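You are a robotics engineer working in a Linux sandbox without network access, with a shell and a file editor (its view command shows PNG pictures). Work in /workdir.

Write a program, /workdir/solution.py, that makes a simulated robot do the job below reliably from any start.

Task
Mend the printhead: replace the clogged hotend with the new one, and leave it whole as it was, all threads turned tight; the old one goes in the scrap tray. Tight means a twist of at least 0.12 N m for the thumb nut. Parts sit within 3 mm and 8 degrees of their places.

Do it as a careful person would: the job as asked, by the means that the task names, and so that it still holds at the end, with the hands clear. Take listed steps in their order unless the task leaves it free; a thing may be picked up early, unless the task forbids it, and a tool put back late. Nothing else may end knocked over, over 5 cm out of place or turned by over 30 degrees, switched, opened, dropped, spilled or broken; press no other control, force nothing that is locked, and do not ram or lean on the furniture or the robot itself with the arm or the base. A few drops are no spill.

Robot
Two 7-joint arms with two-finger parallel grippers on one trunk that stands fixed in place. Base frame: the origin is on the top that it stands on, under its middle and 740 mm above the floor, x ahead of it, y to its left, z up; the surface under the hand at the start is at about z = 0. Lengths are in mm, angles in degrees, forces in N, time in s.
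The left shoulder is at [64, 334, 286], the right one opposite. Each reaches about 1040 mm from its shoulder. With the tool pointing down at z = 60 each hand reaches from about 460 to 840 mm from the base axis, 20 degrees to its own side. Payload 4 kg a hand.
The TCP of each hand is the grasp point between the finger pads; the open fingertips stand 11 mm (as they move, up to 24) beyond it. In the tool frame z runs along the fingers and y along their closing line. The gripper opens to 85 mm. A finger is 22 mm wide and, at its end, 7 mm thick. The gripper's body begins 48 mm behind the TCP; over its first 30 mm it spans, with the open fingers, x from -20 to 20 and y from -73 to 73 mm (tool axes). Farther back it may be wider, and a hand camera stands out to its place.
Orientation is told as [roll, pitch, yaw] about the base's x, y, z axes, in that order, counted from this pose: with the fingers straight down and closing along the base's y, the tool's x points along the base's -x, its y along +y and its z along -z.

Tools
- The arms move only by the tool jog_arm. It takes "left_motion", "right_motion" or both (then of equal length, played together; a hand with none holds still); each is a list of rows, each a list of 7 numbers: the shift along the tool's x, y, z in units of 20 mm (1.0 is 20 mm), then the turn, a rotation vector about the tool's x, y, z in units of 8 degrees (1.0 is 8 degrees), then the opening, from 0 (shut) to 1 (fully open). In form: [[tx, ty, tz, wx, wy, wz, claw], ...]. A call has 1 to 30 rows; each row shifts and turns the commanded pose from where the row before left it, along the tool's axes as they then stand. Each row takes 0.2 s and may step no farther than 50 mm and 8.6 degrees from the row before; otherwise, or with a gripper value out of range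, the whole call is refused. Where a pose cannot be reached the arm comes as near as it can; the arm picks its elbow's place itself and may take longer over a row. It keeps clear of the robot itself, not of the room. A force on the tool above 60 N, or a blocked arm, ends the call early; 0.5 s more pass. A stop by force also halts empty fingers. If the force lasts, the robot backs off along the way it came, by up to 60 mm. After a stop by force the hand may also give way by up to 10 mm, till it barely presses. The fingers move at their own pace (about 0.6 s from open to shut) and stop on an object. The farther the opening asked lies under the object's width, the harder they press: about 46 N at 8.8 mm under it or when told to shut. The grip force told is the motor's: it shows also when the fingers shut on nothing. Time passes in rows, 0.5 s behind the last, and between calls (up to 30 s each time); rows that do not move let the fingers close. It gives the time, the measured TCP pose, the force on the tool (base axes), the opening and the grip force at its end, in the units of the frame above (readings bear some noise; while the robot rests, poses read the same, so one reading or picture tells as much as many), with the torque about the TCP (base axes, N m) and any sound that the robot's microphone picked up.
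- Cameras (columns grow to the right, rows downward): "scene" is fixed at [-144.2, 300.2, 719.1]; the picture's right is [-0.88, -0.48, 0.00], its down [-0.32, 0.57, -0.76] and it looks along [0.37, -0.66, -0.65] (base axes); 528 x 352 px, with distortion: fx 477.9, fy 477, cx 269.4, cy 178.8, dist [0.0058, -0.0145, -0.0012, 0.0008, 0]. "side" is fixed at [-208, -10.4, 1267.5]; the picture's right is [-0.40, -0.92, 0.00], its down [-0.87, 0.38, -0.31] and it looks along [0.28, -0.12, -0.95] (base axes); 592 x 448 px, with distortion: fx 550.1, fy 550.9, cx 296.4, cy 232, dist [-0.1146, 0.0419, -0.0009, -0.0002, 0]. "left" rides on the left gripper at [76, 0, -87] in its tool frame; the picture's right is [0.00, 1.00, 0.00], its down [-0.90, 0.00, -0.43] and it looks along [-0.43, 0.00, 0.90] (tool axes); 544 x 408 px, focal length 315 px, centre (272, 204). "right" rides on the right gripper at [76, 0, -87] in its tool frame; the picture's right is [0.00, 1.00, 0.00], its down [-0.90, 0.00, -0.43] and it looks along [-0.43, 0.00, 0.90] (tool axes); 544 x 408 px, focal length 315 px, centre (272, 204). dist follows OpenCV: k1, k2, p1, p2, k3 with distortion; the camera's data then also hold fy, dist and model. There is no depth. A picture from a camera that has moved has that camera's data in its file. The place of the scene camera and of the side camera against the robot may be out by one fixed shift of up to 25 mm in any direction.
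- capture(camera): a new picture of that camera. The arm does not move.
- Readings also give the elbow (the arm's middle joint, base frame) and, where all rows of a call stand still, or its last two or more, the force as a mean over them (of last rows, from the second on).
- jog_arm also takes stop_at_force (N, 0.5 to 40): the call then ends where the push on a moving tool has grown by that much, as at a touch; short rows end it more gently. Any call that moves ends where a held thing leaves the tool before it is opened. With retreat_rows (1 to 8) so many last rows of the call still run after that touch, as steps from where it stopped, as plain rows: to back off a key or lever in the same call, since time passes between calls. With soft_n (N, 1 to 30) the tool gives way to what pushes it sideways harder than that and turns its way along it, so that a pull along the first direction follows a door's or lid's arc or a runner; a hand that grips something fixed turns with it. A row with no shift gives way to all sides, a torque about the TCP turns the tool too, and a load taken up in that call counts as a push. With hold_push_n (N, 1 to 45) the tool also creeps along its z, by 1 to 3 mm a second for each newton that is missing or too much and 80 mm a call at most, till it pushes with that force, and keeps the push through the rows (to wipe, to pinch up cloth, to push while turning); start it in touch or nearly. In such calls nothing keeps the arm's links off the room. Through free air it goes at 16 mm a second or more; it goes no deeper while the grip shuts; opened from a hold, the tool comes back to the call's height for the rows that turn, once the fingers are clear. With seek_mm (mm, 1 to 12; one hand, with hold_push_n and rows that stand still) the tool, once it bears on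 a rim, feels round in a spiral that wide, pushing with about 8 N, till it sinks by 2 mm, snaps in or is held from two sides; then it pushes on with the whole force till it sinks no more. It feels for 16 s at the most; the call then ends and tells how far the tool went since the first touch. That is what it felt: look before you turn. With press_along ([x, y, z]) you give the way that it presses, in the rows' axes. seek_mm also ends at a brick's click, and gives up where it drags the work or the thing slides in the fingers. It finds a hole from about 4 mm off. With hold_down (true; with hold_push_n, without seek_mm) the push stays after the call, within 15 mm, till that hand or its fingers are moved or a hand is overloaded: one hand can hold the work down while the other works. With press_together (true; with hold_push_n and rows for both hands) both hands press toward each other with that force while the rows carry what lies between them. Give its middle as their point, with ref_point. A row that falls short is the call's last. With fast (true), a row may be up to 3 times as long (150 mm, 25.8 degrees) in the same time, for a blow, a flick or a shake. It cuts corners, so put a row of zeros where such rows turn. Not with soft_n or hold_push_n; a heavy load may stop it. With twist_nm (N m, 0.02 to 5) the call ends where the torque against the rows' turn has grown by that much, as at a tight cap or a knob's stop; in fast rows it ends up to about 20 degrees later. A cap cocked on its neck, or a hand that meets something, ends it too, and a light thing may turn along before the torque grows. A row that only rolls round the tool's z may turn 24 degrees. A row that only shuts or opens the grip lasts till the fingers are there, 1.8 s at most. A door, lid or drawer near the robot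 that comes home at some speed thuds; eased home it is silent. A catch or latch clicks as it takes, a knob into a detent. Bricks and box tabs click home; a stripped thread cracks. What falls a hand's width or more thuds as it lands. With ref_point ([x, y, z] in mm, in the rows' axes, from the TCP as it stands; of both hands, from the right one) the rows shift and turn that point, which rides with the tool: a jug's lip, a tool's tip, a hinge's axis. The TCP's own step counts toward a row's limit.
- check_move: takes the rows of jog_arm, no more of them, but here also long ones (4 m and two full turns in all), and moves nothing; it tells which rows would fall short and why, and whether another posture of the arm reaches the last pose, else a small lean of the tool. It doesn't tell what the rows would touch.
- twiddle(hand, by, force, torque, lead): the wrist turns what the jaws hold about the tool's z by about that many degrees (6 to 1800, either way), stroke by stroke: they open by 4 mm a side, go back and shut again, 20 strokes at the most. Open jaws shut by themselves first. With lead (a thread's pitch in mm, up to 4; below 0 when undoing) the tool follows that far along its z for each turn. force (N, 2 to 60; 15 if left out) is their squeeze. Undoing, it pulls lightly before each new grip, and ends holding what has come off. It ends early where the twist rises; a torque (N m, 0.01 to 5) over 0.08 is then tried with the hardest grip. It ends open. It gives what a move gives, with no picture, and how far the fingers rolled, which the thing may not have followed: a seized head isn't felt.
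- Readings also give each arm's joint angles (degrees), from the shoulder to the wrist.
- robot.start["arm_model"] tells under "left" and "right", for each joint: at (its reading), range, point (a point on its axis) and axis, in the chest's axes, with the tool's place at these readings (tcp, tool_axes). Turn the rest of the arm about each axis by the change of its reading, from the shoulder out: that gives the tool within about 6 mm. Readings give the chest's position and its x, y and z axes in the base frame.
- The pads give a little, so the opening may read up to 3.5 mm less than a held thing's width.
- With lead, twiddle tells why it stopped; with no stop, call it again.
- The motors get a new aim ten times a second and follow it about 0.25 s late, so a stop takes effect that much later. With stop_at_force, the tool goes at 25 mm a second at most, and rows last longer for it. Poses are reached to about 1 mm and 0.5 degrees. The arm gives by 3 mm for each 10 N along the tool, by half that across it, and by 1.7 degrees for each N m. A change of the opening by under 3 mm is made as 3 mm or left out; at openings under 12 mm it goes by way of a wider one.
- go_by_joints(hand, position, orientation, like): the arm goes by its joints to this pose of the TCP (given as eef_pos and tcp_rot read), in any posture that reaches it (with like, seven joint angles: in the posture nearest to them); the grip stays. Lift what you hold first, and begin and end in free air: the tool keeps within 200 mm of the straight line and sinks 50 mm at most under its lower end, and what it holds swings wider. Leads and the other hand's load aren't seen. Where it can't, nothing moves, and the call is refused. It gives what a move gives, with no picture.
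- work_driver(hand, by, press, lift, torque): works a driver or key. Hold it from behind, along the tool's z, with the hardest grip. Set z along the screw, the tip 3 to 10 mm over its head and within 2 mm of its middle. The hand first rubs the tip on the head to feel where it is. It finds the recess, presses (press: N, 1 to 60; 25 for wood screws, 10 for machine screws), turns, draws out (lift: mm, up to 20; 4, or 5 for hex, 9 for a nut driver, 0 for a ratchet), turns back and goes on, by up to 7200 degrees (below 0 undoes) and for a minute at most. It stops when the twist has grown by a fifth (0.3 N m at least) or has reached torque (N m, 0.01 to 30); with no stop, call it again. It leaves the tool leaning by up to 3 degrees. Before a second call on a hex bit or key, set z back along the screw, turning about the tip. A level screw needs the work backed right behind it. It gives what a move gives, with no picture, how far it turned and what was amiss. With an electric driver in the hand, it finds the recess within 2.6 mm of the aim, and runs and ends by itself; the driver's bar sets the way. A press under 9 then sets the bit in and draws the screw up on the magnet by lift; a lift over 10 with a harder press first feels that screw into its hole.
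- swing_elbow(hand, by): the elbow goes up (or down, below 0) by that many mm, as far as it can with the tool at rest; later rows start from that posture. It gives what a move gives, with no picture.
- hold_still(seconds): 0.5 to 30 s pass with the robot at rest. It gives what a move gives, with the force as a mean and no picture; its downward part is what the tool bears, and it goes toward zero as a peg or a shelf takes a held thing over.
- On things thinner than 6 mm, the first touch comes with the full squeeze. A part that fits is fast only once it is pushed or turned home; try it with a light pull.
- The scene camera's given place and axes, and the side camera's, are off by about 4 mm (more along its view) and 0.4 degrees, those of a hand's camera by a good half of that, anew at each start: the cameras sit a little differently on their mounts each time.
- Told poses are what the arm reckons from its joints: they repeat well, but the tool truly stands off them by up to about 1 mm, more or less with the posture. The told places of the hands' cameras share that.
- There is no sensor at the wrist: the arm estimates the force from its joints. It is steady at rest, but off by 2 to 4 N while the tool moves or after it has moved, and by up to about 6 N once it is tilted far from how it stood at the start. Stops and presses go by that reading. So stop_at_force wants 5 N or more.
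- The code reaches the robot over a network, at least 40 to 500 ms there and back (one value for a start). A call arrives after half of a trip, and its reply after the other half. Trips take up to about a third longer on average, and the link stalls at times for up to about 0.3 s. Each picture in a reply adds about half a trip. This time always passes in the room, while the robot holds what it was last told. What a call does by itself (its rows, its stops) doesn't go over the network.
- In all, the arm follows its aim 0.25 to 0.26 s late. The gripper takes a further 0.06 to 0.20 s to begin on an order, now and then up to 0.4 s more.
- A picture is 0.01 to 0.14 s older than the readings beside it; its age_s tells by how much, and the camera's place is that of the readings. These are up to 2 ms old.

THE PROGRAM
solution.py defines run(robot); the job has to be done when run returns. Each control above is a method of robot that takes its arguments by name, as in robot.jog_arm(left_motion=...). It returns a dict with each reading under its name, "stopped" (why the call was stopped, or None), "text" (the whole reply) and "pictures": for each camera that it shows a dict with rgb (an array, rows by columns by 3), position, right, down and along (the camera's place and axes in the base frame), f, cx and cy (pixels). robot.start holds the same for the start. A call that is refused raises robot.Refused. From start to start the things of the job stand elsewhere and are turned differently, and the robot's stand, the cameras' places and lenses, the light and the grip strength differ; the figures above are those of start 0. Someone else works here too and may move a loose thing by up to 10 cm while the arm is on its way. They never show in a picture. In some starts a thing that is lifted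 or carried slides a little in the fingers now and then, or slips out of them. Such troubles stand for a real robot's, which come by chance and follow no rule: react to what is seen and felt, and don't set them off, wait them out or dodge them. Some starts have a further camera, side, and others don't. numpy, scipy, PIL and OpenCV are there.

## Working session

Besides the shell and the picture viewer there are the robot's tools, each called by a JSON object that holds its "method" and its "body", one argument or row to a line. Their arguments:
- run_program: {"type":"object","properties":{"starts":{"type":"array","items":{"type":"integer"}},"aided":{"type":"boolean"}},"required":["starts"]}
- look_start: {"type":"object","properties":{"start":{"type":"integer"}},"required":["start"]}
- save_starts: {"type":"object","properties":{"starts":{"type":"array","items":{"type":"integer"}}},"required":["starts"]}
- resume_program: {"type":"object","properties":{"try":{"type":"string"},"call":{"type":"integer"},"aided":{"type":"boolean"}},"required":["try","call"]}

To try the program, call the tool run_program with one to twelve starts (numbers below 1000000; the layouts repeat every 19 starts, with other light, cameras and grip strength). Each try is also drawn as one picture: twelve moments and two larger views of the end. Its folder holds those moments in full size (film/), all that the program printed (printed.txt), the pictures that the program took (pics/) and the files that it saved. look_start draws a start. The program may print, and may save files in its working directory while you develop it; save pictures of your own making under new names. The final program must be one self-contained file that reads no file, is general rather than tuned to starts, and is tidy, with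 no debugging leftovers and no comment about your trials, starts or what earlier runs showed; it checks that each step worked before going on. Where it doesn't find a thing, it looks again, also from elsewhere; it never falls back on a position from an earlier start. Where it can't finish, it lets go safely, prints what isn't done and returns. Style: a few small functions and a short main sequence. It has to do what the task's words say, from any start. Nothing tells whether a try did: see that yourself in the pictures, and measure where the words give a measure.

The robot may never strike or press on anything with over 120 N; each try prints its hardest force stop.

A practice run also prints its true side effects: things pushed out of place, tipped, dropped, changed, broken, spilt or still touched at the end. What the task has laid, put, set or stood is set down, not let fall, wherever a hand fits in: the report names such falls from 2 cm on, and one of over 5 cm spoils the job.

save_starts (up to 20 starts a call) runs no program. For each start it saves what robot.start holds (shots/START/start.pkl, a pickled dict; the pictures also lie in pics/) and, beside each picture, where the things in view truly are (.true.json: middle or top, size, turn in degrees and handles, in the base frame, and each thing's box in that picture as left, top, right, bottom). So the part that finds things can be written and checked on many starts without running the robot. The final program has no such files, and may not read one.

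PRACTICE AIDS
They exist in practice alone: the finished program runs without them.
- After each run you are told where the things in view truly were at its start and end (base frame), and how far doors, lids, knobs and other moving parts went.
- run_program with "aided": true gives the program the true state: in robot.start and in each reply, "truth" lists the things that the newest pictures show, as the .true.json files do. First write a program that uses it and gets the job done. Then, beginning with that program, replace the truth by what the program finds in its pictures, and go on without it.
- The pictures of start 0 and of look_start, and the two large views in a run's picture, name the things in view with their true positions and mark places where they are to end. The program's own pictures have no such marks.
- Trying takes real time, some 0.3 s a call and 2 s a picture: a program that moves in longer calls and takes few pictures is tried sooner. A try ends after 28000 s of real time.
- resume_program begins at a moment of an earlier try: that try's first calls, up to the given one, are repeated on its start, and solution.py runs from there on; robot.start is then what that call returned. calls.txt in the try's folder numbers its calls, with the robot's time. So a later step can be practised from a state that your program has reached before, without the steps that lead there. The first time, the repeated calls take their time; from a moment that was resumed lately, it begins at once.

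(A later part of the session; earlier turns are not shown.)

```bash
cd /workdir && cat src/c_vision.py
```

```text
# ---------------------------------------------------------------- pictures

CAMERA = shift(76, 0, -87) @ turn("y", -25.5) @ turn("z", 90)   # in the tool frame: x right, y down, z along the view
CELL = 4
TABLE = np.dstack(np.meshgrid(np.arange(-220.0, 620, CELL), np.arange(-780.0, 420, CELL), 0.0))


def ramp(value, zero, one):
    return np.clip((value - zero) / (one - zero), 0, 1)


def blurred(image, sigma):
    return cv2.GaussianBlur(image, (0, 0), sigma)


def sample(image, pixels):
    """The image between its pixels; 0 beyond its border."""
    count = pixels.size // 2
    rows = np.resize(pixels.astype(np.float32), (count // 1024 + 1, 1024, 2))
    values = cv2.remap(image, rows, None, cv2.INTER_LINEAR)
    return values.reshape(-1, *image.shape[2:])[:count].reshape(pixels.shape[:-1] + image.shape[2:])


def climb(merit, start, step=1.0):
    """Where a function has its nearby maximum."""
    simplex = start + step * np.eye(len(start) + 1, len(start))
    return minimize(lambda x: -merit(x), start, method="Nelder-Mead", options=dict(initial_simplex=simplex, xatol=0.03)).x


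class View:
    """One picture of a hand's camera."""

    def __init__(self, picture, gap, error):
        self.picture, self.gap, self.error = picture, gap, error
        self.rgb = picture["rgb"].astype(np.float32)
        told = shift(*picture["position"])
        told[:3, :3] = Rotation.from_matrix([picture[axis] for axis in ("right", "down", "along")]).as_matrix().T
        self.camera = told @ inv(CAMERA) @ shift(*error) @ CAMERA

    def pixels(self, points, camera=None):
        camera = self.camera if camera is None else camera
        local = (points - camera[:3, 3]) @ camera[:3, :3]
        scale = self.picture["f"] / np.maximum(local[..., 2:], 1)
        return local[..., :2] * scale + [self.picture["cx"] - 0.5, self.picture["cy"] - 0.5]

    def at(self, image, points):
        return sample(image, self.pixels(points))

    @cached_property
    def clear(self):
        """1 where the fingers do not hide the scene."""
        mask = np.ones(self.rgb.shape[:2], np.float32)
        half, tip = self.gap / 2, fingertip(self.gap)
        finger = np.array([(12, half - 2, tip + 1), (-12, half - 2, tip + 1), (12, half + 12, tip), (-20, half - 4, -40),
                           (20, half + 36, tip - 45), (20, 85, -70), (20, half - 4, -60), (-20, 85, -70)])
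        for side in (1, -1):
            corners = self.pixels(finger * [1, side, 1], shift(*self.error) @ CAMERA)
            cv2.fillConvexPoly(mask, cv2.convexHull(corners.astype(np.int32)), 0)
        mask[-30:] = 0
        return mask

    @cached_property
    def colours(self):
        """How much each pixel is of each colour, from 0 to 1."""
        red, green, blue = blurred(self.rgb, 0.9).transpose(2, 0, 1) + 8
        warmth, yellowness, light = np.log(red / green), np.log(green / blue), (red + green + blue) / 3
        neutral = ramp(abs(warmth + 0.04), 0.22, 0.13) * ramp(abs(yellowness + 0.04), 0.34, 0.22)
        grain = blurred(abs(np.log(light / blurred(light, 2))), 2.5)
        warm = (warmth > 0.05) & (yellowness > 0.2) & (light > 60)
        wood_warmth, wood_yellowness, wood_light = (np.median(one[warm]) for one in (warmth, yellowness, light))
        gleaming = ramp(green, 210, 230) * ramp(yellowness, 0.1, 0.2) * ramp(warmth, 0.16, 0.1)
        colours = dict(
            teal=ramp(warmth, -0.18, -0.4),
            red=ramp(warmth, 0.42, 0.7) * ramp(yellowness, 0.55, 0.4),
            yellow=np.maximum(ramp(yellowness - wood_yellowness, 0.13, 0.27) * ramp(warmth, 0.75, 0.6), gleaming),
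            black=neutral * ramp(light, 105, 70),
            silver=neutral * ramp(light, 50, 70),
            finned=neutral * ramp(grain, 0.02, 0.045) * ramp(blurred(light, 2), 45, 65),
            burnt=np.maximum(ramp(light, 100, 75), ramp(warmth, 0.38, 0.5)),
            wood=((abs(warmth - wood_warmth) < 0.17) & (light > 0.4 * wood_light)
                  & (yellowness > wood_yellowness / 2) & (yellowness < wood_yellowness + 0.3)))
        return {name: (share * self.clear).astype(np.float32) for name, share in colours.items()}

    @cached_property
    def tones(self):
        return blurred(np.sqrt(self.rgb + 8), 0.8)


def camera_error(views):
    """How far the camera sits off its nominal place on the hand, from where it shows the fully open fingers."""
    half, tip = views[0].gap / 2, fingertip(FULL_OPEN)
    edges = np.array([  # two ends and a point on the darker side
        ((-11, 0, -7), (-11, 0, -34), (0, 0, -11)), ((-6, 0, 0), (6, 0, 0), (0, 0, -11)),
        ((11, 1.45, -5), (11, 1.45, -35), (0, 0, -11)), ((11, 6.6, -12), (11, 6.6, -35), (11, 20, -11)),
        ((11, 1.5, -3.55), (11, 6, -3.55), (11, 3, -11)), ((11, 2, -37.3), (11, 6, -37.3), (11, 3, -61))]) + (0, half, tip)
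    edges = np.concatenate([edges, edges * (1, -1, 1)])
    grey = np.sqrt(np.mean([view.rgb.mean(axis=2) for view in views], axis=0))
    coarse, fine = (np.dstack(np.gradient(blurred(grey, sigma))[::-1]) for sigma in (2.5, 1.0))

    def contrast(error, slope):
        a, b, dark = views[0].pixels(edges, shift(*error) @ CAMERA).transpose(1, 0, 2)
        across = (b - a)[:, ::-1] * (1, -1) / norm(b - a, axis=1, keepdims=True)
        across *= np.sign(((a - dark) * across).sum(axis=1, keepdims=True))
        return (sample(slope, np.linspace(a, b, 20)) * across).sum() / 20

    tries = np.array(list(itertools.product(range(-6, 7, 2), range(-6, 7, 2), range(-8, 9, 2))), float)
    error = max(tries, key=lambda error: contrast(error, coarse))
    for slope in (coarse, fine):
        error = climb(lambda error: contrast(error, slope), error)
    return error


def bare_table(views):
    """Which cells of the table are bare, each judged by the nearest view."""
    bare = np.array([view.at(view.colours["wood"], TABLE) > 0.6 for view in views])
    distance = [norm(TABLE - view.camera[:3, 3], axis=-1) + 1e4 * (view.at(view.clear, TABLE) < 1) for view in views]
    chosen = np.take_along_axis(bare, np.argmin(distance, axis=0)[None], axis=0)[0] & (np.min(distance, axis=0) < 1e4)
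    return cv2.medianBlur(chosen.astype(np.uint8), 3) > 0


# ---------------------------------------------------------------- finding a part in pictures

def likeness(view, shape, poses):
    """For each pose: how well the part's faces show their colours, and how little of its colour lies around it."""
    def share(image, points):
        pixels = view.pixels(apply(poses, points))
        return sample(image, pixels).sum(axis=-1) / np.maximum(sample(view.clear, pixels).sum(axis=-1), 0.6 * len(points))

    faces = [share(view.colours[face.colour], face.spots()) for face in shape.faces]
    top = shape.faces[0]
    rims = (top.rim(3.5, z)[::round(top.length / 7)] for z in (0, top.z))
    around = np.minimum(*(view.at(view.colours[top.colour], apply(poses, rim)) for rim in rims))
    return np.prod(faces, axis=0) ** (1 / len(faces)) - around.mean(axis=-1)


def likest(view, shape, places, yaws):
    """(likeness, pose) at each of the places, turned as suits it best."""
    poses = np.array([[turn("z", yaw) for yaw in yaws]] * len(places))
    poses[..., :3, 3] = places[:, None]
    scores = likeness(view, shape, poses)
    return [(row.max(), options[row.argmax()]) for row, options in zip(scores, poses)]


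def edge_points(view, shape, pose):
    """Points on the part's visible edges, in its frame, and the direction across each edge in the picture."""
    top = shape.faces[0]
    body = np.vstack([top.rim(), top.rim(z=0)])
    hull = cv2.convexHull(view.pixels(apply(pose, body)).astype(np.float32), returnPoints=False)[:, 0]
    loops = [spaced(body[np.r_[hull, hull[0]]])] + [face.rim() for face in shape.faces + shape.holes]
    pixels = [view.pixels(apply(pose, loop)) for loop in loops]
    along = np.vstack([np.roll(loop, -1, axis=0) - np.roll(loop, 1, axis=0) for loop in pixels])
    points, across = np.vstack(loops), along[:, ::-1] * (1, -1) / (norm(along, axis=1, keepdims=True) + 1e-9)
    seen = view.at(view.clear, apply(pose, points)) > 0.99
    return points[seen], across[seen]


def refine(views, shape, pose):
    """Shifts and turns the pose until the part's edges lie on those in the pictures."""
    for reach in (2.0, 1.0):
        edges = [(view, *edge_points(view, shape, pose)) for view in views]

        def moved(change):
            return pose @ flat(*change[:2], 0, 0 if shape.round else change[2])

        def contrast(change):
            total = 0.0
            for view, points, across in edges:
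                pixels = view.pixels(apply(moved(change), points))
                step = sample(view.tones, pixels + reach * across) - sample(view.tones, pixels - reach * across)
                total += np.log1p(2 * norm(step, axis=1)).sum()
            return total

        pose = moved(climb(contrast, np.zeros(2 if shape.round else 3), step=0.7))
    return pose


def follow(view, shape, pose):
    """The pose of a part that lies about there, or None."""
    offsets = np.array(list(itertools.product(range(-8, 9), range(-8, 9), [0])))
    yaws = heading(pose) + np.arange(-15, 16, 2.5) if not shape.round else [heading(pose)]
    options = likest(view, shape, pose[:3, 3] + offsets, yaws)
    best = max(score for score, _ in options)
    if best < LIKE_ENOUGH:
        return None
    tied = [option for score, option in options if score > best - 0.03]
    mean_turn = np.mean([wrap(heading(option) - heading(pose)) for option in tied])
    return refine([view], shape, flat(*np.mean(tied, axis=0)[:3, 3], heading(pose) + mean_turn))


LIKE_ENOUGH = 0.5


def sightings(view, shape, ground):
    """(likeness, pose) of what looks like such a part on the ground, which gives a height for each cell of the table."""
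    top = shape.faces[0]
    places = TABLE + ground[..., None] * (0, 0, 1)
    coloured = view.at(view.colours[top.colour], places + (0, 0, top.z))
    size = round(top.width / CELL) | 1
    inner, outer = (cv2.blur(coloured, (side, side)) for side in (size, round(1.5 * top.length / CELL) | 1))
    merit = np.where(inner > 0.25, inner - outer, -1)
    chosen = np.argsort(-merit, axis=None)[:min(600, (merit > 0.05).sum())]
    if not len(chosen):
        return []
    yaws = [0] if shape.round else range(0, 360 if len(shape.faces) > 1 else 180, 12)
    found = []
    for score, pose in sorted(likest(view, shape, places.reshape(-1, 3)[chosen], yaws), key=lambda one: -one[0]):
        if score > LIKE_ENOUGH - 0.15 and len(found) < 4 and all(apart(pose, other)[0] > top.width for other in found):
            found.append(pose)
    found = [pose for pose in (follow(view, shape, pose) for pose in found) if pose is not None]
    return [(likeness(view, shape, pose), pose) for pose in found]
```

```bash
cd /workdir && cat src/d_arm.py
```

```text
# ---------------------------------------------------------------- one arm

TRAVEL_Z = 125   # the TCP's least height on the way: what hangs from it clears the printhead


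def above(pose, z=TRAVEL_Z):
    return shift(z=max(0.0, z - pose[2, 3])) @ pose


class Arm:
    """Moves one arm. Ways run in polar coordinates about its base, so that they never wind up the last joint."""

    def __init__(self, robot, side, hub, rest, lookouts):
        self.robot, self.side = robot, side
        self.base = np.add(robot.start["arm_model"][side]["point"][0], robot.start["chest position"])[:2]
        self.hub = self.polar(shift(*hub, 0) @ DOWN)[:2]   # free air in which to turn the hand
        self.rest = flat(*rest) @ DOWN
        self.lookouts = [flat(*place) @ DOWN for place in lookouts]
        self.camera_error = np.zeros(3)
        self.read(robot.start)
        self.aim, self.opening = self.tcp, FULL_OPEN

    def read(self, reply):
        side = self.side
        self.tcp = shift(*reply[f"{side}_eef_pos"]) @ turn("xyz", reply[f"{side}_tcp_rot"]) @ turn("y", 180)
        self.gap, self.twist = reply[f"{side}_finger_gap"], reply[f"{side}_ft_torque"][2]
        self.stopped = reply["stopped"]

    def polar(self, pose):
        """Radius, bearing, height, two leans and the spin, which is 0 with the camera facing away from the base."""
        x, y = pose[:2, 3] - self.base
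        bearing = np.degrees(np.arctan2(y, x))
        angles = Rotation.from_matrix((turn("z", -bearing) @ pose @ DOWN)[:3, :3]).as_euler("XYZ", degrees=True)
        return np.array([np.hypot(x, y), bearing, pose[2, 3], *angles])

    def from_polar(self, q):
        return flat(*self.base, q[2], q[1]) @ shift(q[0]) @ turn("XYZ", q[3:]) @ DOWN

    def steps(self, way, stride, swing):
        """Poses from the present aim along the way, at most a stride and a swing apart."""
        poses, a = [], self.polar(self.aim)
        for b in map(self.polar, way):
            if abs(wrap(b[5] - a[5])) < 45:
                b[5] = a[5] + wrap(b[5] - a[5])
            probes = [self.from_polar(q) for q in np.linspace(a, b, 9)]
            need = 8 * max(max(np.divide(apart(*pair), (stride, swing))) for pair in zip(probes, probes[1:]))
            poses += [self.from_polar(q) for q in np.linspace(a, b, int(np.ceil(need - 1e-3)) + 1)[1:]]
            a = b
        return poses or [self.aim]

    def rows(self, poses, opening):
        moves = [inv(a) @ b for a, b in zip([self.aim] + poses, poses)]
        rows = [np.r_[move[:3, 3] / 20, rotvec(move) / 8, opening / FULL_OPEN].round(5).tolist() for move in moves]
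        return {f"{self.side}_motion": rows}

    def can_follow(self, poses, opening):
        try:
            return "every row is in reach" in self.robot.check_move(**self.rows(poses, opening))["text"]
        except self.robot.Refused:
            return False

    def play(self, poses, **options):
        """Runs through the poses; tells whether that went to the end."""
        for first in range(0, len(poses), 30):
            chunk = poses[first:first + 30]
            self.read(self.robot.jog_arm(**self.rows(chunk, self.opening), **options))
            self.aim = self.tcp if self.stopped else chunk[-1]
            if self.stopped:
                return False
        return True

    def move(self, way):
        """A move through free air."""
        arrived = self.play(self.steps(way, 35, 8.3))
        if not arrived or np.any(np.greater(apart(self.tcp, self.aim), (7, 4))):
            self.aim = self.tcp
            raise Mishap(f"the {self.side} arm did not arrive ({self.stopped or 'it fell short'})")

    def route(self, goal, opening):
        """A way up, across and down to the goal that keeps clear of the robot, or None."""
        start, end = above(self.aim), above(goal)
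        high = max(start[2, 3], end[2, 3])
        by_hub = [self.from_polar(np.r_[self.hub, self.polar(pose)[2:]]) for pose in (start, end)]
        for way in ([above(start, high), above(end, high), end], [start, *by_hub, end]):
            if self.can_follow(self.steps(way + [goal], 200, 120), opening):
                return way
        return None

    def approach(self, goal, opening=None):
        """Goes to the goal or, if that lies low, to the travel height over it."""
        opening = self.opening if opening is None else opening
        way = self.route(goal, opening)
        if way is None:
            raise Mishap(f"the {self.side} arm finds no way")
        self.opening = opening
        self.move(way)

    def feel_to(self, goal, force=7):
        """Moves gently towards the goal until the tool is there or meets something; tells how much is left."""
        near = shift(z=np.clip(self.aim[2, 3] - goal[2, 3], 0, 12)) @ goal
        if self.play(self.steps([near], 5, 2), stop_at_force=force + 1):
            self.play(self.steps([goal], 2, 2), stop_at_force=force)
        return apart(self.tcp, goal)[0]

    def set_fingers(self, opening):
        self.opening = opening
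        self.play([self.aim])

    def by_joints(self, pose, joints):
        angles = Rotation.from_matrix((pose @ turn("y", 180))[:3, :3]).as_euler("xyz", degrees=True)
        self.read(self.robot.go_by_joints(hand=self.side, position=pose[:3, 3].tolist(),
                                          orientation=angles.tolist(), like=list(joints)))
        self.aim = self.tcp

    def look(self):
        """A picture, taken in free air. The aim is set right here if a press has left it off the tool."""
        self.play([self.aim])
        if apart(self.tcp, self.aim)[0] > 1.3:
            self.aim = self.tcp
        return View(self.robot.capture(camera=self.side)["pictures"][self.side], self.gap, self.camera_error)
```

```bash
cd /workdir && cat src/e_job.py
```

```text
# ---------------------------------------------------------------- the work

RIGHT_FOLDED = shift(-77, -650.5, 266.6) @ turn("xyz", (-1.9, 3.4, 9.9)) @ turn("y", 180)
RIGHT_FOLDED_JOINTS = (0, -25, 90, 110, 30, 70, -90)   # leaning back, out of the left arm's way
RIGHT_REST_JOINTS = (-90, 0, 0, 110, 0, 70, 0)
LEANS = (0, 8, -8, 15, -15, 22, -22, 30, -30, 38, -38)


class Bench:
    """Knows where the things are and handles them, with one arm at a time; the left one where it can."""

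    def __init__(self, robot):
        self.left = Arm(robot, "left", hub=(190, -80), rest=(250, 230, 390, 0),
                        lookouts=((240, -130, 330, 0), (120, -130, 330, 0), (240, 50, 330, 0)))
        self.right = Arm(robot, "right", hub=(225, -490), rest=(60, -580, 330, -90),
                         lookouts=((285, -420, 350, -20), (60, -580, 330, -90)))
        self.arm = self.right
        self.nuts = [Part(f"{side} thumb nut", NUT, shift(0, y, 67)) for side, y in (("left", STUD_Y), ("right", -STUD_Y))]
        self.cover = Part("fan cover", COVER, flat(0, 0, 55, 90))
        self.clamp = Part("hotend clamp", CLAMP, flat(0, 0, 50, 90))
        self.old = Part("clogged hotend", OLD_HOTEND, shift(z=36))
        self.new = Part("new hotend", NEW_HOTEND, shift(z=36))
        self.tray = Part("scrap tray", TRAY)
        self.parts = [*self.nuts, self.cover, self.clamp, self.old, self.new, self.tray]
        self.head = self.bare = None
        self.held = self.hold = None    # the part in the fingers, and the tool's pose in its frame

    def use(self, arm):
        if arm is not self.arm:
            self.arm.approach(self.arm.rest, FULL_OPEN)
            if arm is self.left:
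                self.right.by_joints(RIGHT_FOLDED, RIGHT_FOLDED_JOINTS)
            else:
                self.right.by_joints(self.right.rest, RIGHT_REST_JOINTS)
            self.arm = arm

    # ---- finding things

    def survey(self, arm):
        self.use(arm)
        views = []
        for pose in arm.lookouts:
            arm.approach(pose, FULL_OPEN)
            views.append(arm.look())
        arm.camera_error = camera_error(views)
        return [view.corrected(arm.camera_error) for view in views]

    def take_stock(self):
        """Lifts the hands clear of the leaflet, looks the table over and measures where the printhead is."""
        for arm in (self.left, self.right):
            arm.move([above(arm.aim, 320)])
        views = self.survey(self.right) + self.survey(self.left)
        self.bare = bare_table(views)
        self.head = find_head(views)
        if self.head is None:
            raise Stuck("the printhead is not to be seen")
        for part in self.parts:
            part.pose = self.best_sight(part, views) if part in (self.new, self.tray) else self.head @ part.seat
        close = [self.look_at(self.head @ shift(z=67), yaw) for yaw in (0, -90)]
        self.head = refine(close, COVER, self.cover.pose)[0] @ inv(self.cover.seat)
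        for part in self.parts:
            if part not in (self.new, self.tray):
                part.pose = self.head @ part.seat
            elif part.pose is None:
                self.search(part)

    def look_at(self, pose, yaw=0, height=90):
        """A picture of a place from near by, the camera as close to the given side as is comfortable."""
        tools = [flat(*pose[:2, 3], max(TRAVEL_Z, pose[2, 3] + height), yaw + more) @ shift(x, y) @ DOWN
                 for more in range(0, 360, 30) for x in (10, 50, 90) for y in (0, 40, -40)]
        extra = [abs(wrap(heading(tool) - yaw)) / 10 + apart(tool, pose)[0] / 10 for tool in tools]
        cost = self.strain(self.arm, np.array(tools), 60) + extra
        for index in np.argsort(cost)[:8]:
            if np.isfinite(cost[index]) and self.arm.route(tools[index], 60):
                self.arm.approach(tools[index], 60)
                return self.arm.look()
        raise Mishap("no place from which to look")

    def best_sight(self, part, views):
        others = [other for other in self.parts if other is not part and other.pose is not None]
        return sight(views, part, self.head, others)

    def search(self, part):
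        """Looks for a part: around where it was, then from all lookouts."""
        last, part.pose = part.pose, None
        for yaw in () if last is None else (0, -90, 90):
            try:
                part.pose = self.best_sight(part, [self.look_at(last, yaw, height=170)])
            except Mishap:
                break
            if part.pose is not None:
                return
        for arm in (self.left, self.right):
            part.pose = self.best_sight(part, self.survey(arm))
            if part.pose is not None:
                return
        raise Stuck(f"the {part.name} is not to be seen")

    # ---- choosing grasps and places

    def strain(self, arm, tools, opening, touching=()):
        """How awkward each tool pose is: near an obstacle, at the end of the reach or of the last joint's range."""
        balls = hand_balls(opening)
        centres = apply(tools, balls[:, :3])
        posts = [solid(shift(*a.base), (0, 0), (0, 0), (0, SHOULDER_Z), 66) for a in (self.left, self.right)]
        posts.append(solid(shift(*MAST), (0, 0), (0, 0), (0, 200), 50))
        things = [solid(self.head, *box) for box in HEAD_BOXES]
        things += [part_solid(part) for part in self.parts
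                   if part.pose is not None and part not in touching and part is not self.held]
        cost = np.zeros(len(tools))
        for obstacles, wanted, least in ((posts, 3, -12), (things, 3, -5)):
            room = np.min([distance_to(obstacle, centres) - balls[:, 3] for obstacle in obstacles], axis=(0, 2))
            cost += np.where(room < least, np.inf, 2 * np.maximum(0, wanted - room))
        reach = norm(centres[:, -1] - [*arm.base, SHOULDER_Z], axis=1)
        spare = np.minimum(reach - WRIST_RANGE[0], WRIST_RANGE[1] - reach)
        spin = np.abs([arm.polar(tool)[5] for tool in tools])
        return cost + np.where(spare < 0, np.inf, 2 * np.maximum(0, 25 - spare)) + np.maximum(0, spin - 135) / 2

    def free_places(self, part):
        """Poses on bare table, near the printhead and within reach of both arms."""
        spread = np.hypot(*part.shape.size[:2]) / 2
        room = cv2.distanceTransform(self.bare.astype(np.uint8), cv2.DIST_L2, 5) * CELL - max(48, spread + 12)
        for obstacle in [solid(self.head, *HEAD_BOXES[0])] + [part_solid(other) for other in self.parts
                                                               if other is not part and other.pose is not None]:
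            room = np.minimum(room, distance_to(obstacle, TABLE) - spread - 28)
        for arm in (self.left, self.right):
            radius = norm(TABLE[..., :2] - arm.base, axis=-1)
            room = np.minimum(room, np.minimum(radius - 245, 670 - radius))
        room = np.minimum(room, norm(TABLE[..., :2] - MAST, axis=-1) - 150)
        merit = 10 * np.minimum(room, 5) - norm(TABLE - self.head[:3, 3], axis=-1)
        merit[room < -15] = -np.inf
        places = []
        while len(places) < 12 and np.isfinite(merit.max()):
            spot = TABLE[np.unravel_index(merit.argmax(), merit.shape)]
            places += [(len(places) * 2 + abs(more) / 30, flat(*spot, heading(part.pose) + more))
                       for more in (0, 90, -90, 180)]
            merit[norm(TABLE - spot, axis=-1) < 50] = -np.inf
        return places

    def tray_places(self, part):
        return [(abs(x) / 4, self.tray.pose @ flat(x, 0, TRAY_FLOOR, yaw) @ shift(12))
                for x in (0, 18, -18) for yaw in range(0, 360, 45)]

    def seat_places(self, part):
        if part.shape.round:
            return [(0, self.head @ part.seat @ flat(0, 0, NUT_TRAVEL, yaw)) for yaw in range(0, 360, 20)]
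        return [(0, self.head @ part.seat)]

    def ranked_places(self, arm, part, hold, places):
        """(cost, place) for the places that suit this hold, the best first."""
        if not places:
            return []
        tools = np.array([place @ hold for _, place in places])
        costs = self.strain(arm, tools, part.shape.opening, (part, self.tray)) + [cost for cost, _ in places]
        return [(costs[i], places[i][1]) for i in np.argsort(costs) if np.isfinite(costs[i])]

    def ranked_grasps(self, arm, part, places, rough):
        """(cost, grasp, hold, place), the best first. A rough grasp comes askew and shifts the part into the hold."""
        shape, options = part.shape, []
        askew = [(0, 0)]
        if rough:
            askew = list(itertools.product((0,) if shape.round else (0, 20, -20, 35, -35), (0, 10, -10, 18, -18)))
        for yaw, pitch in itertools.product(range(0, 360, 30 if shape.round else 180), LEANS if rough else LEANS[:7]):
            hold = grasp(shape, yaw, pitch)
            for end_cost, place in self.ranked_places(arm, part, hold, places)[:1]:
                grasps = np.array([grasp(shape, yaw + skew, pitch, roll) for skew, roll in askew])
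                costs = self.strain(arm, part.pose @ grasps, shape.opening, (part,)) + end_cost + abs(pitch)
                for cost, one, (skew, roll) in zip(costs, grasps, askew):
                    failures = sum(np.allclose(one, failed) for failed in part.tried)
                    options.append((cost + abs(skew) + 3 * abs(roll) + 12 * failures, one, hold, place))
        return sorted((option for option in options if np.isfinite(option[0])), key=lambda option: option[0])

    def choose_grasp(self, part, places, arms, rough=False):
        """A grasp that serves both the part's pose and one of the places, or None. Changes arms where that helps."""
        for arm in arms:
            options = self.ranked_grasps(arm, part, places(part), rough)
            if options:
                self.use(arm)
            for _, one, hold, place in options[:30 if rough else 8]:
                if all(arm.route(tool, part.shape.opening + 4) for tool in (part.pose @ one, place @ hold)):
                    return one, hold
        return None

    # ---- picking and placing

    def check_grip(self, part):
        if abs(self.arm.gap - part.shape.size[1]) > 3:
            self.held = None
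            raise Mishap(f"the {part.name} is not in the fingers")

    def pick(self, part, one, hold):
        arm = self.arm
        arm.approach(part.pose @ one, part.shape.opening)
        if not self.is_there(part, arm.look()):
            raise Mishap(f"the {part.name} is not where it was")
        part.tried.append(one)
        goal = part.pose @ one
        arm.move([above(goal)])
        if arm.feel_to(goal) > 2 and arm.feel_to(goal) > 2:
            raise Mishap(f"the fingers met something beside the {part.name}")
        arm.set_fingers(0)
        self.check_grip(part)
        self.held, self.hold = part, hold
        self.lift()
        part.tried.clear()

    def lift(self):
        goal = above(self.arm.aim)
        for force in (8, 14):
            if self.arm.feel_to(goal, force) < 4:
                break
            self.check_grip(self.held)
        else:
            raise Mishap(f"the {self.held.name} does not come free")
        self.check_grip(self.held)

    def is_there(self, part, view):
        """Measures the part's pose anew; tells whether it is still about where it was."""
        seen = follow(view, part)
        if seen is None:
            return False
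        part.pose = seen
        return True

    def put(self, places, fitted=False):
        """Sets the held part down at the best of the places; a fitted one is felt onto its studs or into its pocket."""
        arm, part = self.arm, self.held
        options = self.ranked_places(arm, part, self.hold, places(part))[:8]
        place = next((place for _, place in options if arm.route(place @ self.hold, part.shape.opening)), None)
        if place is None:
            raise Mishap(f"no place suits this hold on the {part.name}")
        arm.approach(place @ self.hold)
        view = arm.look()
        self.check_grip(part)
        if places == self.tray_places:
            before = self.tray.pose
            if not self.is_there(self.tray, view) or apart(before, self.tray.pose)[0] > 10:
                raise Mishap("the scrap tray is not where it was")
        self.hold = hold_seen(view, part.shape, self.hold)
        goal = place @ self.hold
        arm.approach(goal)
        self.set_down(goal, fitted)
        arm.set_fingers(part.shape.opening)
        self.held, part.pose = None, place
        arm.move([above(arm.aim)])
        if not self.is_there(part, arm.look()) or fitted and not self.is_seated(part):
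            raise Mishap(f"the {part.name} did not stay in its place")

    def set_down(self, goal, fitted):
        arm, part = self.arm, self.held
        for attempt in range(3):
            arm.feel_to(shift(z=-4) @ goal)
            self.check_grip(part)
            if fitted and arm.tcp[2, 3] > goal[2, 3] + 1.5:
                arm.play([arm.aim] * 3, hold_push_n=8, seek_mm=3)
                self.check_grip(part)
            if arm.tcp[2, 3] < goal[2, 3] + (2 if fitted else 4):
                return
        raise Mishap(f"the {part.name} does not go down into its place")

    def is_seated(self, part):
        distance, angle = apart(shift(z=-part.pose[2, 3] + part.seat[2, 3]) @ part.pose, self.head @ part.seat)
        return distance < 2.5 and (part.shape.round or angle < 5)

    def recover(self, part):
        """After a mishap: back up, lay down what is held, and find the part again."""
        arm = self.arm
        if self.held is not None and abs(arm.gap - part.shape.size[1]) > 3:
            self.held = None
        if self.held is None:
            part.pose = flat(*arm.tcp[:2, 3], 0, heading(part.pose))
            arm.opening = max(arm.opening, part.shape.opening)
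        arm.move([above(arm.aim)])
        if self.held is not None:
            self.put(self.free_places)
        else:
            self.search(part)
        if part is self.old:
            self.search(self.tray)

    def bring(self, part, places, fitted=False):
        """Takes the part to one of the places, by way of the table where no single grasp serves both ends."""
        troubled = False
        for _ in range(10):
            try:
                if troubled:
                    self.recover(part)
                    troubled = False
                if self.held is None and part.shape is NUT and self.is_seated(part):
                    self.unscrew(part)
                elif self.held is None:
                    both = (self.left, self.right)
                    direct = self.choose_grasp(part, places, both[:1] if fitted else both)
                    choice = direct or self.choose_grasp(part, self.free_places, both, rough=not self.is_seated(part))
                    if choice is None:
                        raise Stuck(f"the {part.name} is out of reach")
                    self.pick(part, *choice)
                    if not direct and places != self.free_places:
                        self.put(self.free_places)
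                        continue
                return self.put(places, fitted)
            except Mishap as why:
                print(f"trying again: {why}")
                troubled = True
        raise Stuck(f"the {part.name} could not be brought to its place")

    # ---- the thumb nuts

    def reach_for(self, nut):
        """Opens the fingers round the nut. Gives the tool's poses over the longest comfortable stroke, anticlockwise."""
        self.use(self.left)
        arm, stud, options = self.arm, self.head @ nut.seat, []
        for pitch in LEANS[:7]:
            step = 7.5 if pitch else 22.5
            tools = np.array([stud @ grasp(NUT, yaw, pitch) for yaw in np.arange(0, 720, step)])
            costs = self.strain(arm, tools, NUT.opening, self.parts)
            for stroke, first in itertools.product((270, 180, 135, 90, 67.5, 45), range(len(tools) // 2)):
                span = slice(first, first + round(stroke / step) + 1)
                effort = (5 + 0.4 * stroke / step) * 360 / stroke
                options.append((effort + abs(pitch) / 2 + costs[span].max(), list(tools[span])))
        reachable = {}
        for cost, sweep in sorted(options, key=lambda option: option[0])[:150]:
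            middle = sweep[len(sweep) // 2]
            for pose in (middle, sweep[0], sweep[-1]):
                key = pose.round(2).tobytes()
                if key not in reachable:
                    reachable[key] = np.isfinite(cost) and arm.route(pose, NUT.opening) is not None
                if not reachable[key]:
                    break
            else:
                arm.approach(middle, NUT.opening)
                if follow(arm.look(), nut) is None:
                    raise Mishap(f"the {nut.name} is not on its stud")
                if arm.feel_to(middle) > 2 and arm.feel_to(middle) > 2:
                    raise Mishap(f"the fingers met something beside the {nut.name}")
                return sweep
        raise Stuck(f"no room to turn the {nut.name}")

    def grip_anew(self, nut, sweep):
        """Goes back to the sweep's beginning with open fingers and grips the nut there."""
        arm = self.arm
        arm.set_fingers(NUT.opening)
        here = nearest(sweep, arm.aim)
        if not arm.play([sweep[here]] + sweep[here::-1] + sweep[:1]):
            raise Mishap(f"the hand met something beside the {nut.name}")
        arm.set_fingers(0)
        self.check_grip(nut)

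    def stroke(self, nut, sweep, limit):
        """Turns the gripped nut along the sweep; tells how far."""
        self.arm.play(sweep, twist_nm=limit)
        self.check_grip(nut)
        return max(15.0, nearest(sweep, self.arm.aim) * apart(*sweep[:2])[1])

    def comes_up(self, by):
        """Pulls lightly on the gripped nut."""
        start = self.arm.tcp[2, 3]
        self.arm.feel_to(shift(z=by) @ self.arm.aim, force=6)
        return self.arm.tcp[2, 3] > start + 3.5

    def unscrew(self, nut):
        """Turns the nut off its thread and lifts it from the stud."""
        sweep, turned = self.reach_for(nut), 0.0
        while turned < 12 * 360:
            risen = [shift(z=min(NUT_TRAVEL, PITCH * turned / 360)) @ pose for pose in sweep]
            self.grip_anew(nut, risen)
            if self.comes_up(by=12):
                nut.pose = self.head @ nut.seat @ shift(z=NUT_TRAVEL)
                self.held, self.hold = nut, inv(nut.pose) @ risen[0]
                return self.lift()
            turned += self.stroke(nut, risen, limit=0.8)
        raise Stuck(f"the {nut.name} does not come off")

    def start_thread(self, nut, sweep):
        """Turns the nut until it no longer comes up."""
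        for _ in range(6):
            self.grip_anew(nut, sweep)
            nut.turned = self.stroke(nut, [shift(z=-1) @ pose for pose in sweep], limit=0.4)
            self.grip_anew(nut, sweep)
            if not self.comes_up(by=7):
                return
            nut.turned = 0.0
            self.arm.feel_to(sweep[0])
        raise Mishap(f"the {nut.name} does not catch its thread")

    def felt_twist(self, nut, sweep):
        """Creeps on until the twist rises. What the reading then drops by as the fingers open is what the nut bore."""
        arm, axis = self.arm, self.head @ nut.seat
        self.grip_anew(nut, sweep)
        slack = arm.twist
        for _ in range(11):
            arm.play([axis @ turn("z", -4) @ inv(axis) @ arm.aim])
            if arm.twist - slack > 1.5 * TIGHT:
                borne = arm.twist
                arm.set_fingers(NUT.opening)
                return borne - arm.twist
        return 0.0

    def run_down(self, nut, tighten):
        """Turns the nut to just short of its seat or, to tighten it, on until it bears the twist that is asked for."""
        sweep = self.reach_for(nut)[::-1]
        if not nut.turned:
            self.start_thread(nut, sweep)
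        pressed = [shift(z=-0.5) @ pose for pose in sweep]
        goal = 360 * (NUT_TRAVEL / PITCH - (0 if tighten else 0.5))
        for _ in range(12):
            while nut.turned < goal:
                self.grip_anew(nut, sweep)
                nut.turned += self.stroke(nut, pressed, limit=0.4)
            if not tighten or self.felt_twist(nut, sweep) >= TIGHT:
                self.arm.set_fingers(NUT.opening)
                self.arm.move([above(self.arm.aim)])
                nut.pose = self.head @ nut.seat
                return
            goal = nut.turned + 120
        raise Stuck(f"the {nut.name} does not get tight")

    def screw_down(self, nut, tighten):
        for attempt in range(5):
            try:
                if attempt:
                    self.recover(nut)
                if not self.is_seated(nut):
                    nut.turned = 0.0
                    self.bring(nut, self.seat_places, fitted=True)
                return self.run_down(nut, tighten)
            except Mishap as why:
                print(f"trying again: {why}")
        raise Stuck(f"the {nut.name} could not be screwed down")

    def stand_clear(self):
        self.use(self.left)
        self.left.approach(self.left.rest, FULL_OPEN)


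def mend(bench):
    first, second = bench.nuts
    bench.take_stock()
    for part in (first, second, bench.cover, bench.clamp):
        bench.bring(part, bench.free_places)
    bench.bring(bench.old, bench.tray_places)
    for part in (bench.new, bench.clamp, bench.cover, first, second):
        bench.bring(part, bench.seat_places, fitted=True)
    bench.screw_down(first, tighten=False)
    for nut in (second, first, second):
        bench.screw_down(nut, tighten=True)
    bench.stand_clear()


def run(robot):
    bench = Bench(robot)
    try:
        mend(bench)
    except (Stuck, Mishap) as why:
        print("not done:", why)
```

```bash
cd /workdir && for f in aid.py ds.py cases.py ed.py mk.sh truthsee.py fake.py; do echo "=== $f"; cat dev/$f; done; ls runs | tail -40; df -h . | tail -1
```

```text
=== aid.py


# ================= development wrapper =================
import pickle, functools, traceback
np.set_printoptions(precision=1, suppress=True, linewidth=200)
LOG = open('log.txt', 'w'); STATE = dict(n=0, t=0, truth=[])
def log(*a): print('%6.1f' % STATE['t'], *a, file=LOG, flush=True)
NAMES = {NUT: 'thumb nut', COVER: 'fan cover', CLAMP: 'hotend clamp', NEW_HOTEND: 'new hotend', OLD_HOTEND: 'clogged hotend', TRAY: 'scrap tray'}
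def true_poses(truth, shape):
    out = []
    for t in truth:
        if t['name'] == NAMES[shape]:
            c = t['centre']; hot = 'hotend' in t['name'] and 'clamp' not in t['name']
            p = flat(c[0], c[1], t['foot_top_z'][0], t['yaw'] + 90 * hot) @ shift(12 * hot)
            out.append((p, t['tilt']))
    return out
def P(p): return None if p is None else '(%.1f %.1f %.1f y%.1f t%.0f)' % (*p[:3, 3], heading(p), np.degrees(np.arccos(min(1, abs(p[2, 2])))))
def brief(truth): return ' '.join('%s%s/%d/%d' % (t['name'].split()[-1][:5] if 'hotend' not in t['name'] or 'clamp' in t['name'] else t['name'][:3], [int(v) for v in t['centre']], t['yaw'], t['tilt']) for t in truth if t['name'] in NAMES.values())
class Spy:
    def __init__(s, r): s.r = r; s.start = r.start; s.Refused = r.Refused
    def __getattr__(s, name):
        def call(**k):
            try: o = getattr(s.r, name)(**k)
            except s.r.Refused as e: log('  REFUSED', name, str(e)[:200]); raise
            STATE['t'] = o.get('time_s', STATE['t']); STATE['truth'] = o.get('truth') or STATE['truth']
            side = 'right' if 'right_motion' in k or 'right' in (k.get('hand'), k.get('camera')) else 'left'
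            if name == 'check_move':
                if 'every row' not in o['text']: log('    chk', o['text'][o['text'].find('('):][:90])
            elif name != 'capture':
                opts = {a: b for a, b in k.items() if 'motion' not in a and a not in ('position', 'orientation', 'like')}
                log('    ', name[:3], side[0], len(k.get(side + '_motion', [])), opts or '', o[side + '_eef_pos'], o[side + '_tcp_rot'], 'g', o[side + '_finger_gap'], o[side + '_grip_force'], 'F', o[side + '_force'], 'T', o[side + '_ft_torque'][2], 'q', [int(v) for v in o[side + '_joint angles']], (o['stopped'] or '')[:110], {a: b for a, b in o.items() if 'sound' in a or 'hear' in a} or '')
            else:
                STATE['n'] += 1; pic = o['pictures'][side]; pic['truth'] = o.get('truth', []); pic['n'] = STATE['n']
                log('   pic', STATE['n'], brief(pic['truth']))
            return o
        return call
_look = Arm.look
def look(self):
    v = _look(self); b = STATE['bench']
    pickle.dump(dict(picture=v.picture, tcp=v.tcp, gap=v.gap, error=v.error, side=self.side, held=b.held and b.held.name, hold=b.hold, head=b.head, poses={p.name: p.pose for p in b.parts}), open('v%03d.pkl' % v.picture['n'], 'wb'))
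    return v
Arm.look = look
def traced(cls, name):
    f = getattr(cls, name)
    def g(self, *a, **k):
        log('>', name, *[getattr(x, 'name', getattr(x, '__name__', getattr(x, 'side', P(x) if isinstance(x, np.ndarray) else ''))) for x in a], k or '')
        try: r = f(self, *a, **k)
        except (Mishap, Stuck) as e: log('<', name, '!!', e, '|', brief(STATE['truth'])); raise
        if isinstance(r, (float, bool, np.floating, np.bool_)): log('<', name, r, '|', brief([t for t in STATE['truth'] if 'nut' in t['name']]) if name in ('felt_twist', 'stroke') else '')
        return r
    setattr(cls, name, g)
for _n in 'take_stock search pick put set_down recover bring reach_for unscrew felt_twist screw_down run_down start_thread stroke'.split(): traced(Bench, _n)
_run = run
_init = Bench.__init__
def init(self, robot): _init(self, robot); STATE['bench'] = self
Bench.__init__ = init
def run(robot):
    try: _run(Spy(robot))
    except Exception: log(traceback.format_exc()); print(traceback.format_exc()[-600:])
=== ds.py
import sys, os, glob, pickle; sys.path.insert(0,'/workdir/dev')
import numpy as np, cv2
def load(run):
    return [pickle.load(open(f,'rb')) for f in sorted(glob.glob(f'/workdir/runs/{run}/v*.pkl'))]
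RUNS=sorted(os.path.basename(os.path.dirname(f)) for f in glob.glob('/workdir/runs/*/v001.pkl'))
def grid(ims,cols,path,scale=1):
    h=max(i.shape[0] for i in ims); w=max(i.shape[1] for i in ims); rows=-(-len(ims)//cols)
    o=np.zeros((rows*h,cols*w,3),np.uint8)
    for k,i in enumerate(ims):
        if i.ndim==2: i=np.dstack([i]*3)
        o[k//cols*h:k//cols*h+i.shape[0],k%cols*w:k%cols*w+i.shape[1]]=np.clip(i,0,255)
    if scale!=1: o=cv2.resize(o,None,fx=scale,fy=scale,interpolation=cv2.INTER_AREA if scale<1 else cv2.INTER_CUBIC)
    cv2.imwrite(path,o[...,::-1])
def label(im,t):
    im=np.ascontiguousarray(np.clip(im,0,255).astype(np.uint8)); cv2.putText(im,str(t),(3,13),0,.42,(0,0,0),3); cv2.putText(im,str(t),(3,13),0,.42,(255,255,255),1); return im
def src():
    import types
    m=types.ModuleType('S'); sys.modules['S']=m
    code=''.join(open(f).read() for f in sorted(glob.glob('/workdir/src/*.py')))
    open('/workdir/v/S.py','w').write(code); exec(compile(code,'/workdir/v/S.py','exec'),m.__dict__); return m
S=src()
np.set_printoptions(precision=2, suppress=True, linewidth=200)
NAMES = {S.NUT: 'thumb nut', S.COVER: 'fan cover', S.CLAMP: 'hotend clamp', S.NEW_HOTEND: 'new hotend', S.OLD_HOTEND: 'clogged hotend', S.TRAY: 'scrap tray'}
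def true_poses(truth, shape):
    out = []
    for t in truth:
        if t['name'] == NAMES[shape]:
            c = t['centre']; hot = 'hotend' in t['name'] and 'clamp' not in t['name']
            p = S.flat(c[0], c[1], t['foot_top_z'][0], t['yaw'] + 90 * hot) @ S.shift(12 * hot)
            out.append((p, t['tilt']))
    return out
def errors(run,d=None):
    f=f'/workdir/v/err_{run}.pkl'
    if not os.path.exists(f):
        d=d or load(run); V=[S.View(x['picture'],x['gap'],np.zeros(3)) for x in d[:5]]
        pickle.dump(dict(right=S.camera_error(V[:2]),left=S.camera_error(V[2:5])),open(f,'wb'))
    return pickle.load(open(f,'rb'))
class Rec(dict):
    last=None
    def __missing__(x,k):
        if k!='view': raise KeyError(k)
        if Rec.last is None or Rec.last[0] is not x: Rec.last=(x,S.View(x['picture'],x['gap'],x['err']))
        return Rec.last[1]
def views(run):
    d=[Rec(x) for x in load(run)]; e=errors(run,d)
    for x in d: x['err']=e[x['side']]; x['truth']=x['picture'].get('truth',[]); x['n']=x['picture']['n']; x['run']=run
    return d
def crop(x,pose,half=40,zoom=3,draw=None):
    v=x['view']; c=v.pixels(pose[:3,3]+[0,0,6]); 
    if not (10<c[0]<534 and 10<c[1]<390): return None
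    M=np.array([[zoom,0,zoom*(half-c[0])],[0,zoom,zoom*(half-c[1])]],np.float32)
    im=cv2.warpAffine(x['picture']['rgb'],M,(2*half*zoom,)*2,flags=cv2.INTER_CUBIC)
    for P,col in draw or []:
        for p in v.pixels(P): cv2.circle(im,tuple(int(round(q*4)) for q in M@[*p,1]),3,col,-1,shift=2)
    return im
=== cases.py
import sys,time; sys.path.insert(0,'/workdir/dev')
from ds import *
import random; random.seed(1)
D=[x for r in RUNS for x in views(r)]
SH={'left thumb nut':S.NUT,'right thumb nut':S.NUT,'fan cover':S.COVER,'hotend clamp':S.CLAMP,'clogged hotend':S.OLD_HOTEND,'new hotend':S.NEW_HOTEND,'scrap tray':S.TRAY}
def cases(shape,cond):
    out=[]
    for x in D:
        for p,tilt in true_poses(x['truth'],shape):
            v=x['view']; px=v.pixels(p[:3,3]); d=S.norm(p[:3,3]-v.camera[:3,3])
            if 30<px[0]<514 and 30<px[1]<350 and cond(x,p,d) and S.sample(v.clear,px[None])[0]>(-1 if x['held'] else .5): out.append((x,p))
    random.shuffle(out); return out
def tag(x): return x['run'][9:]+'/%d'%x['n']
def low(x,n): return x['poses'][n] is not None and x['poses'][n][2,3]<9
=== ed.py
def sub(p,a,b):
    p='/workdir/'+p; s=open(p).read(); assert s.count(a)==1,(p,s.count(a),a); open(p,'w').write(s.replace(a,b))
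def cut(p,a,b,new):
    p='/workdir/'+p; s=open(p).read(); i=s.index(a); j=s.index(b,i) if b else len(s); open(p,'w').write(s[:i]+new+s[j:])
=== mk.sh
cd /workdir; cat src/*.py > dev/sol.py
case $1 in truth) cat dev/sol.py dev/aid.py dev/truthsee.py;; spy) cat dev/sol.py dev/aid.py;; *) cat dev/sol.py;; esac > solution.py
python -m pyflakes solution.py 2>/dev/null | head; python -c "import solution" && rm -f log.txt
=== truthsee.py

def nearest_truth(views, part, others=()):
    c = [p for v in views for p, tilt in true_poses(v.picture['truth'], part.shape)]
    c = [p for p in c if not any(o.shape is part.shape and apart(o.pose, p)[0] < 12 for o in others)]
    if not c: return None
    if part.pose is None: return c[0]
    p = min(c, key=lambda p: apart(p, part.pose)[0])
    if part.shape.round: return flat(*p[:3, 3], heading(part.pose))
    if part.shape in (COVER, CLAMP, TRAY) and abs(wrap(heading(p) - heading(part.pose))) > 90: p = p @ turn('z', 180)
    return p
def sight(views, part, head, others): return nearest_truth(views, part, others)
def follow(view, part):
    p = nearest_truth([view], part)
    return p if p is not None and apart(p, part.pose)[0] < 15 and apart(p, part.pose)[1] < 20 else None
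def find_head(views):
    p = nearest_truth(views, Part('', COVER)); return flat(*p[:2, 3], 0, 0)
def refine(views, shape, pose): return pose, 1
def hold_seen(view, shape, hold):
    guess = view.tcp @ inv(hold); p = nearest_truth([view], Part('', shape, pose=guess))
    if p is None: return hold
    d = (inv(view.tcp) @ p)[:3, 3] - inv(hold)[:3, 3]; log('   in hand off', d)
    return inv(shift(d[0], 0, d[2]) @ inv(hold)) if norm(d) > 2.5 else hold
=== fake.py
"""Kinematic stand-in: catches Python errors before a long run."""
import sys, os, json, glob, pickle, time; os.chdir('/workdir/v'); sys.path.insert(0,'/workdir')
import solution as S, numpy as np
from solution import *
lay=int(sys.argv[1]); s0=pickle.load(open(f'/workdir/shots/{lay}/start.pkl','rb'))
T={}
for f in glob.glob(f'/workdir/shots/{lay}/pics/*.true.json'):
    for t in json.load(open(f))['things']: T[t['name']]=t
class Fake:
    class Refused(Exception): pass
    start=s0; t=0; n=0
    def __init__(s):
        s.p={h:shift(*s0[h+'_eef_pos'])@turn('y',180) for h in ('left','right')}; s.gap={'left':85,'right':85}
        c=T['fan cover']['centre']; H=shift(c[0],c[1]); tp=lambda sh:true_poses([T[NAMES[sh]]],sh)[0][0]
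        s.o=[[NUT,H@shift(0,34,67)],[NUT,H@shift(0,-34,67)],[COVER,H@flat(0,0,55,90)],[CLAMP,H@flat(0,0,50,90)],[OLD_HOTEND,H@shift(z=36)],[NEW_HOTEND,tp(NEW_HOTEND)],[TRAY,tp(TRAY) if 'scrap tray' in T else flat(230,-290,0,-90)]]; s.held=None
    def truth(s):
        out=[]
        for sh,p in s.o:
            hot=sh in (NEW_HOTEND,OLD_HOTEND); q=p@shift(-12*hot)
            out.append(dict(name=NAMES[sh],centre=list(q[:3,3]),foot_top_z=[q[2,3],0],yaw=heading(p)-90*hot,tilt=0))
        return out
    def reply(s):
        o=dict(stopped=None,time_s=s.t,truth=s.truth(),text='every row is in reach')
        for h in s.p: o.update({h+'_eef_pos':list(s.p[h][:3,3].round(1)),h+'_tcp_rot':list(Rotation.from_matrix((s.p[h]@turn('y',180))[:3,:3]).as_euler('xyz',degrees=True).round(2)),h+'_finger_gap':s.gap[h],h+'_grip_force':0,h+'_force':[0,0,0],h+'_ft_torque':[0,0,.2*(s.held is not None)*(s.t%3>1)],h+'_joint angles':[0]*7})
        return o
    def jog_arm(s,**k):
        h='left' if 'left_motion' in k else 'right'; s.t+=.9; stop=None
        for r in k[h+'_motion']:
            assert norm(r[:3])*20<=50 and (norm(r[3:6])*8<=8.6 or (norm(r[:5])==0 and abs(r[5])*8<=24)),r
            M=shift(*np.array(r[:3])*20); M[:3,:3]=Rotation.from_rotvec(np.array(r[3:6])*8,degrees=True).as_matrix(); s.t+=.2
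            if s.held and s.held[0][0] is NUT and 'stop_at_force' in k and (s.p[h]@M)[2,3]>s.p[h][2,3] and s.held[0][1][2,3]>60 and s.n%9<7 and k['stop_at_force']<8 or s.held and s.held[0][0] is NUT and k.get('stop_at_force')==7 and abs(r[2]*20+3.5)<.2: s.n+=1; stop='force'; break
            s.p[h]=s.p[h]@M
            if r[6]==0 and not s.held:
                o=min(s.o,key=lambda o:norm((o[1]@shift(z=o[0].margin)-s.p[h]@shift(z=22))[:3,3])); s.held=(o,inv(s.p[h])@o[1]); s.gap[h]=o[0].size[1]
            elif r[6]>0: s.held=None; s.gap[h]=r[6]*85
            if s.held: s.held[0][1]=s.p[h]@s.held[1]
        return dict(s.reply(),stopped=stop)
    def check_move(s,**k):
        r=np.array(list(k.values())[0]); s.t+=.4
        if len(r)>30 or norm(r[:,3:6],axis=1).sum()*8>720: raise s.Refused('long')
        return s.reply()
    def go_by_joints(s,hand,position,orientation,like): s.p[hand]=shift(*position)@turn('xyz',orientation)@turn('y',180); return s.reply()
    def capture(s,camera):
        c=s.p[camera]@CAMERA; rgb=np.zeros((408,544,3),np.uint8); rgb[:]=200,160,100
        return dict(truth=s.truth(),pictures={camera:dict(rgb=rgb,position=c[:3,3],right=c[:3,0],down=c[:3,1],along=c[:3,2],f=314.6,cx=272,cy=204)})
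t=time.time(); f=Fake(); S.run(f); print('sim',f.t,'cpu',time.time()-t)
004_start0
005_start1
005_start4
006_start0
007_start0
008_start0
009_start4
010_start20
010_start21
010_start22
010_start23
010_start26
010_start28
010_start30
010_start31
010_start33
010_start34
010_start36
010_start37
011_start0
012_start0
012_start17
012_start2
012_start4
013_start0
013_start17
013_start2
013_start4
014_start39
014_start41
014_start42
014_start43
014_start44
014_start45
014_start46
014_start47
014_start50
014_start51
014_start53
014_start55
/dev/vda        252G  2.6G   79G   4% /
```

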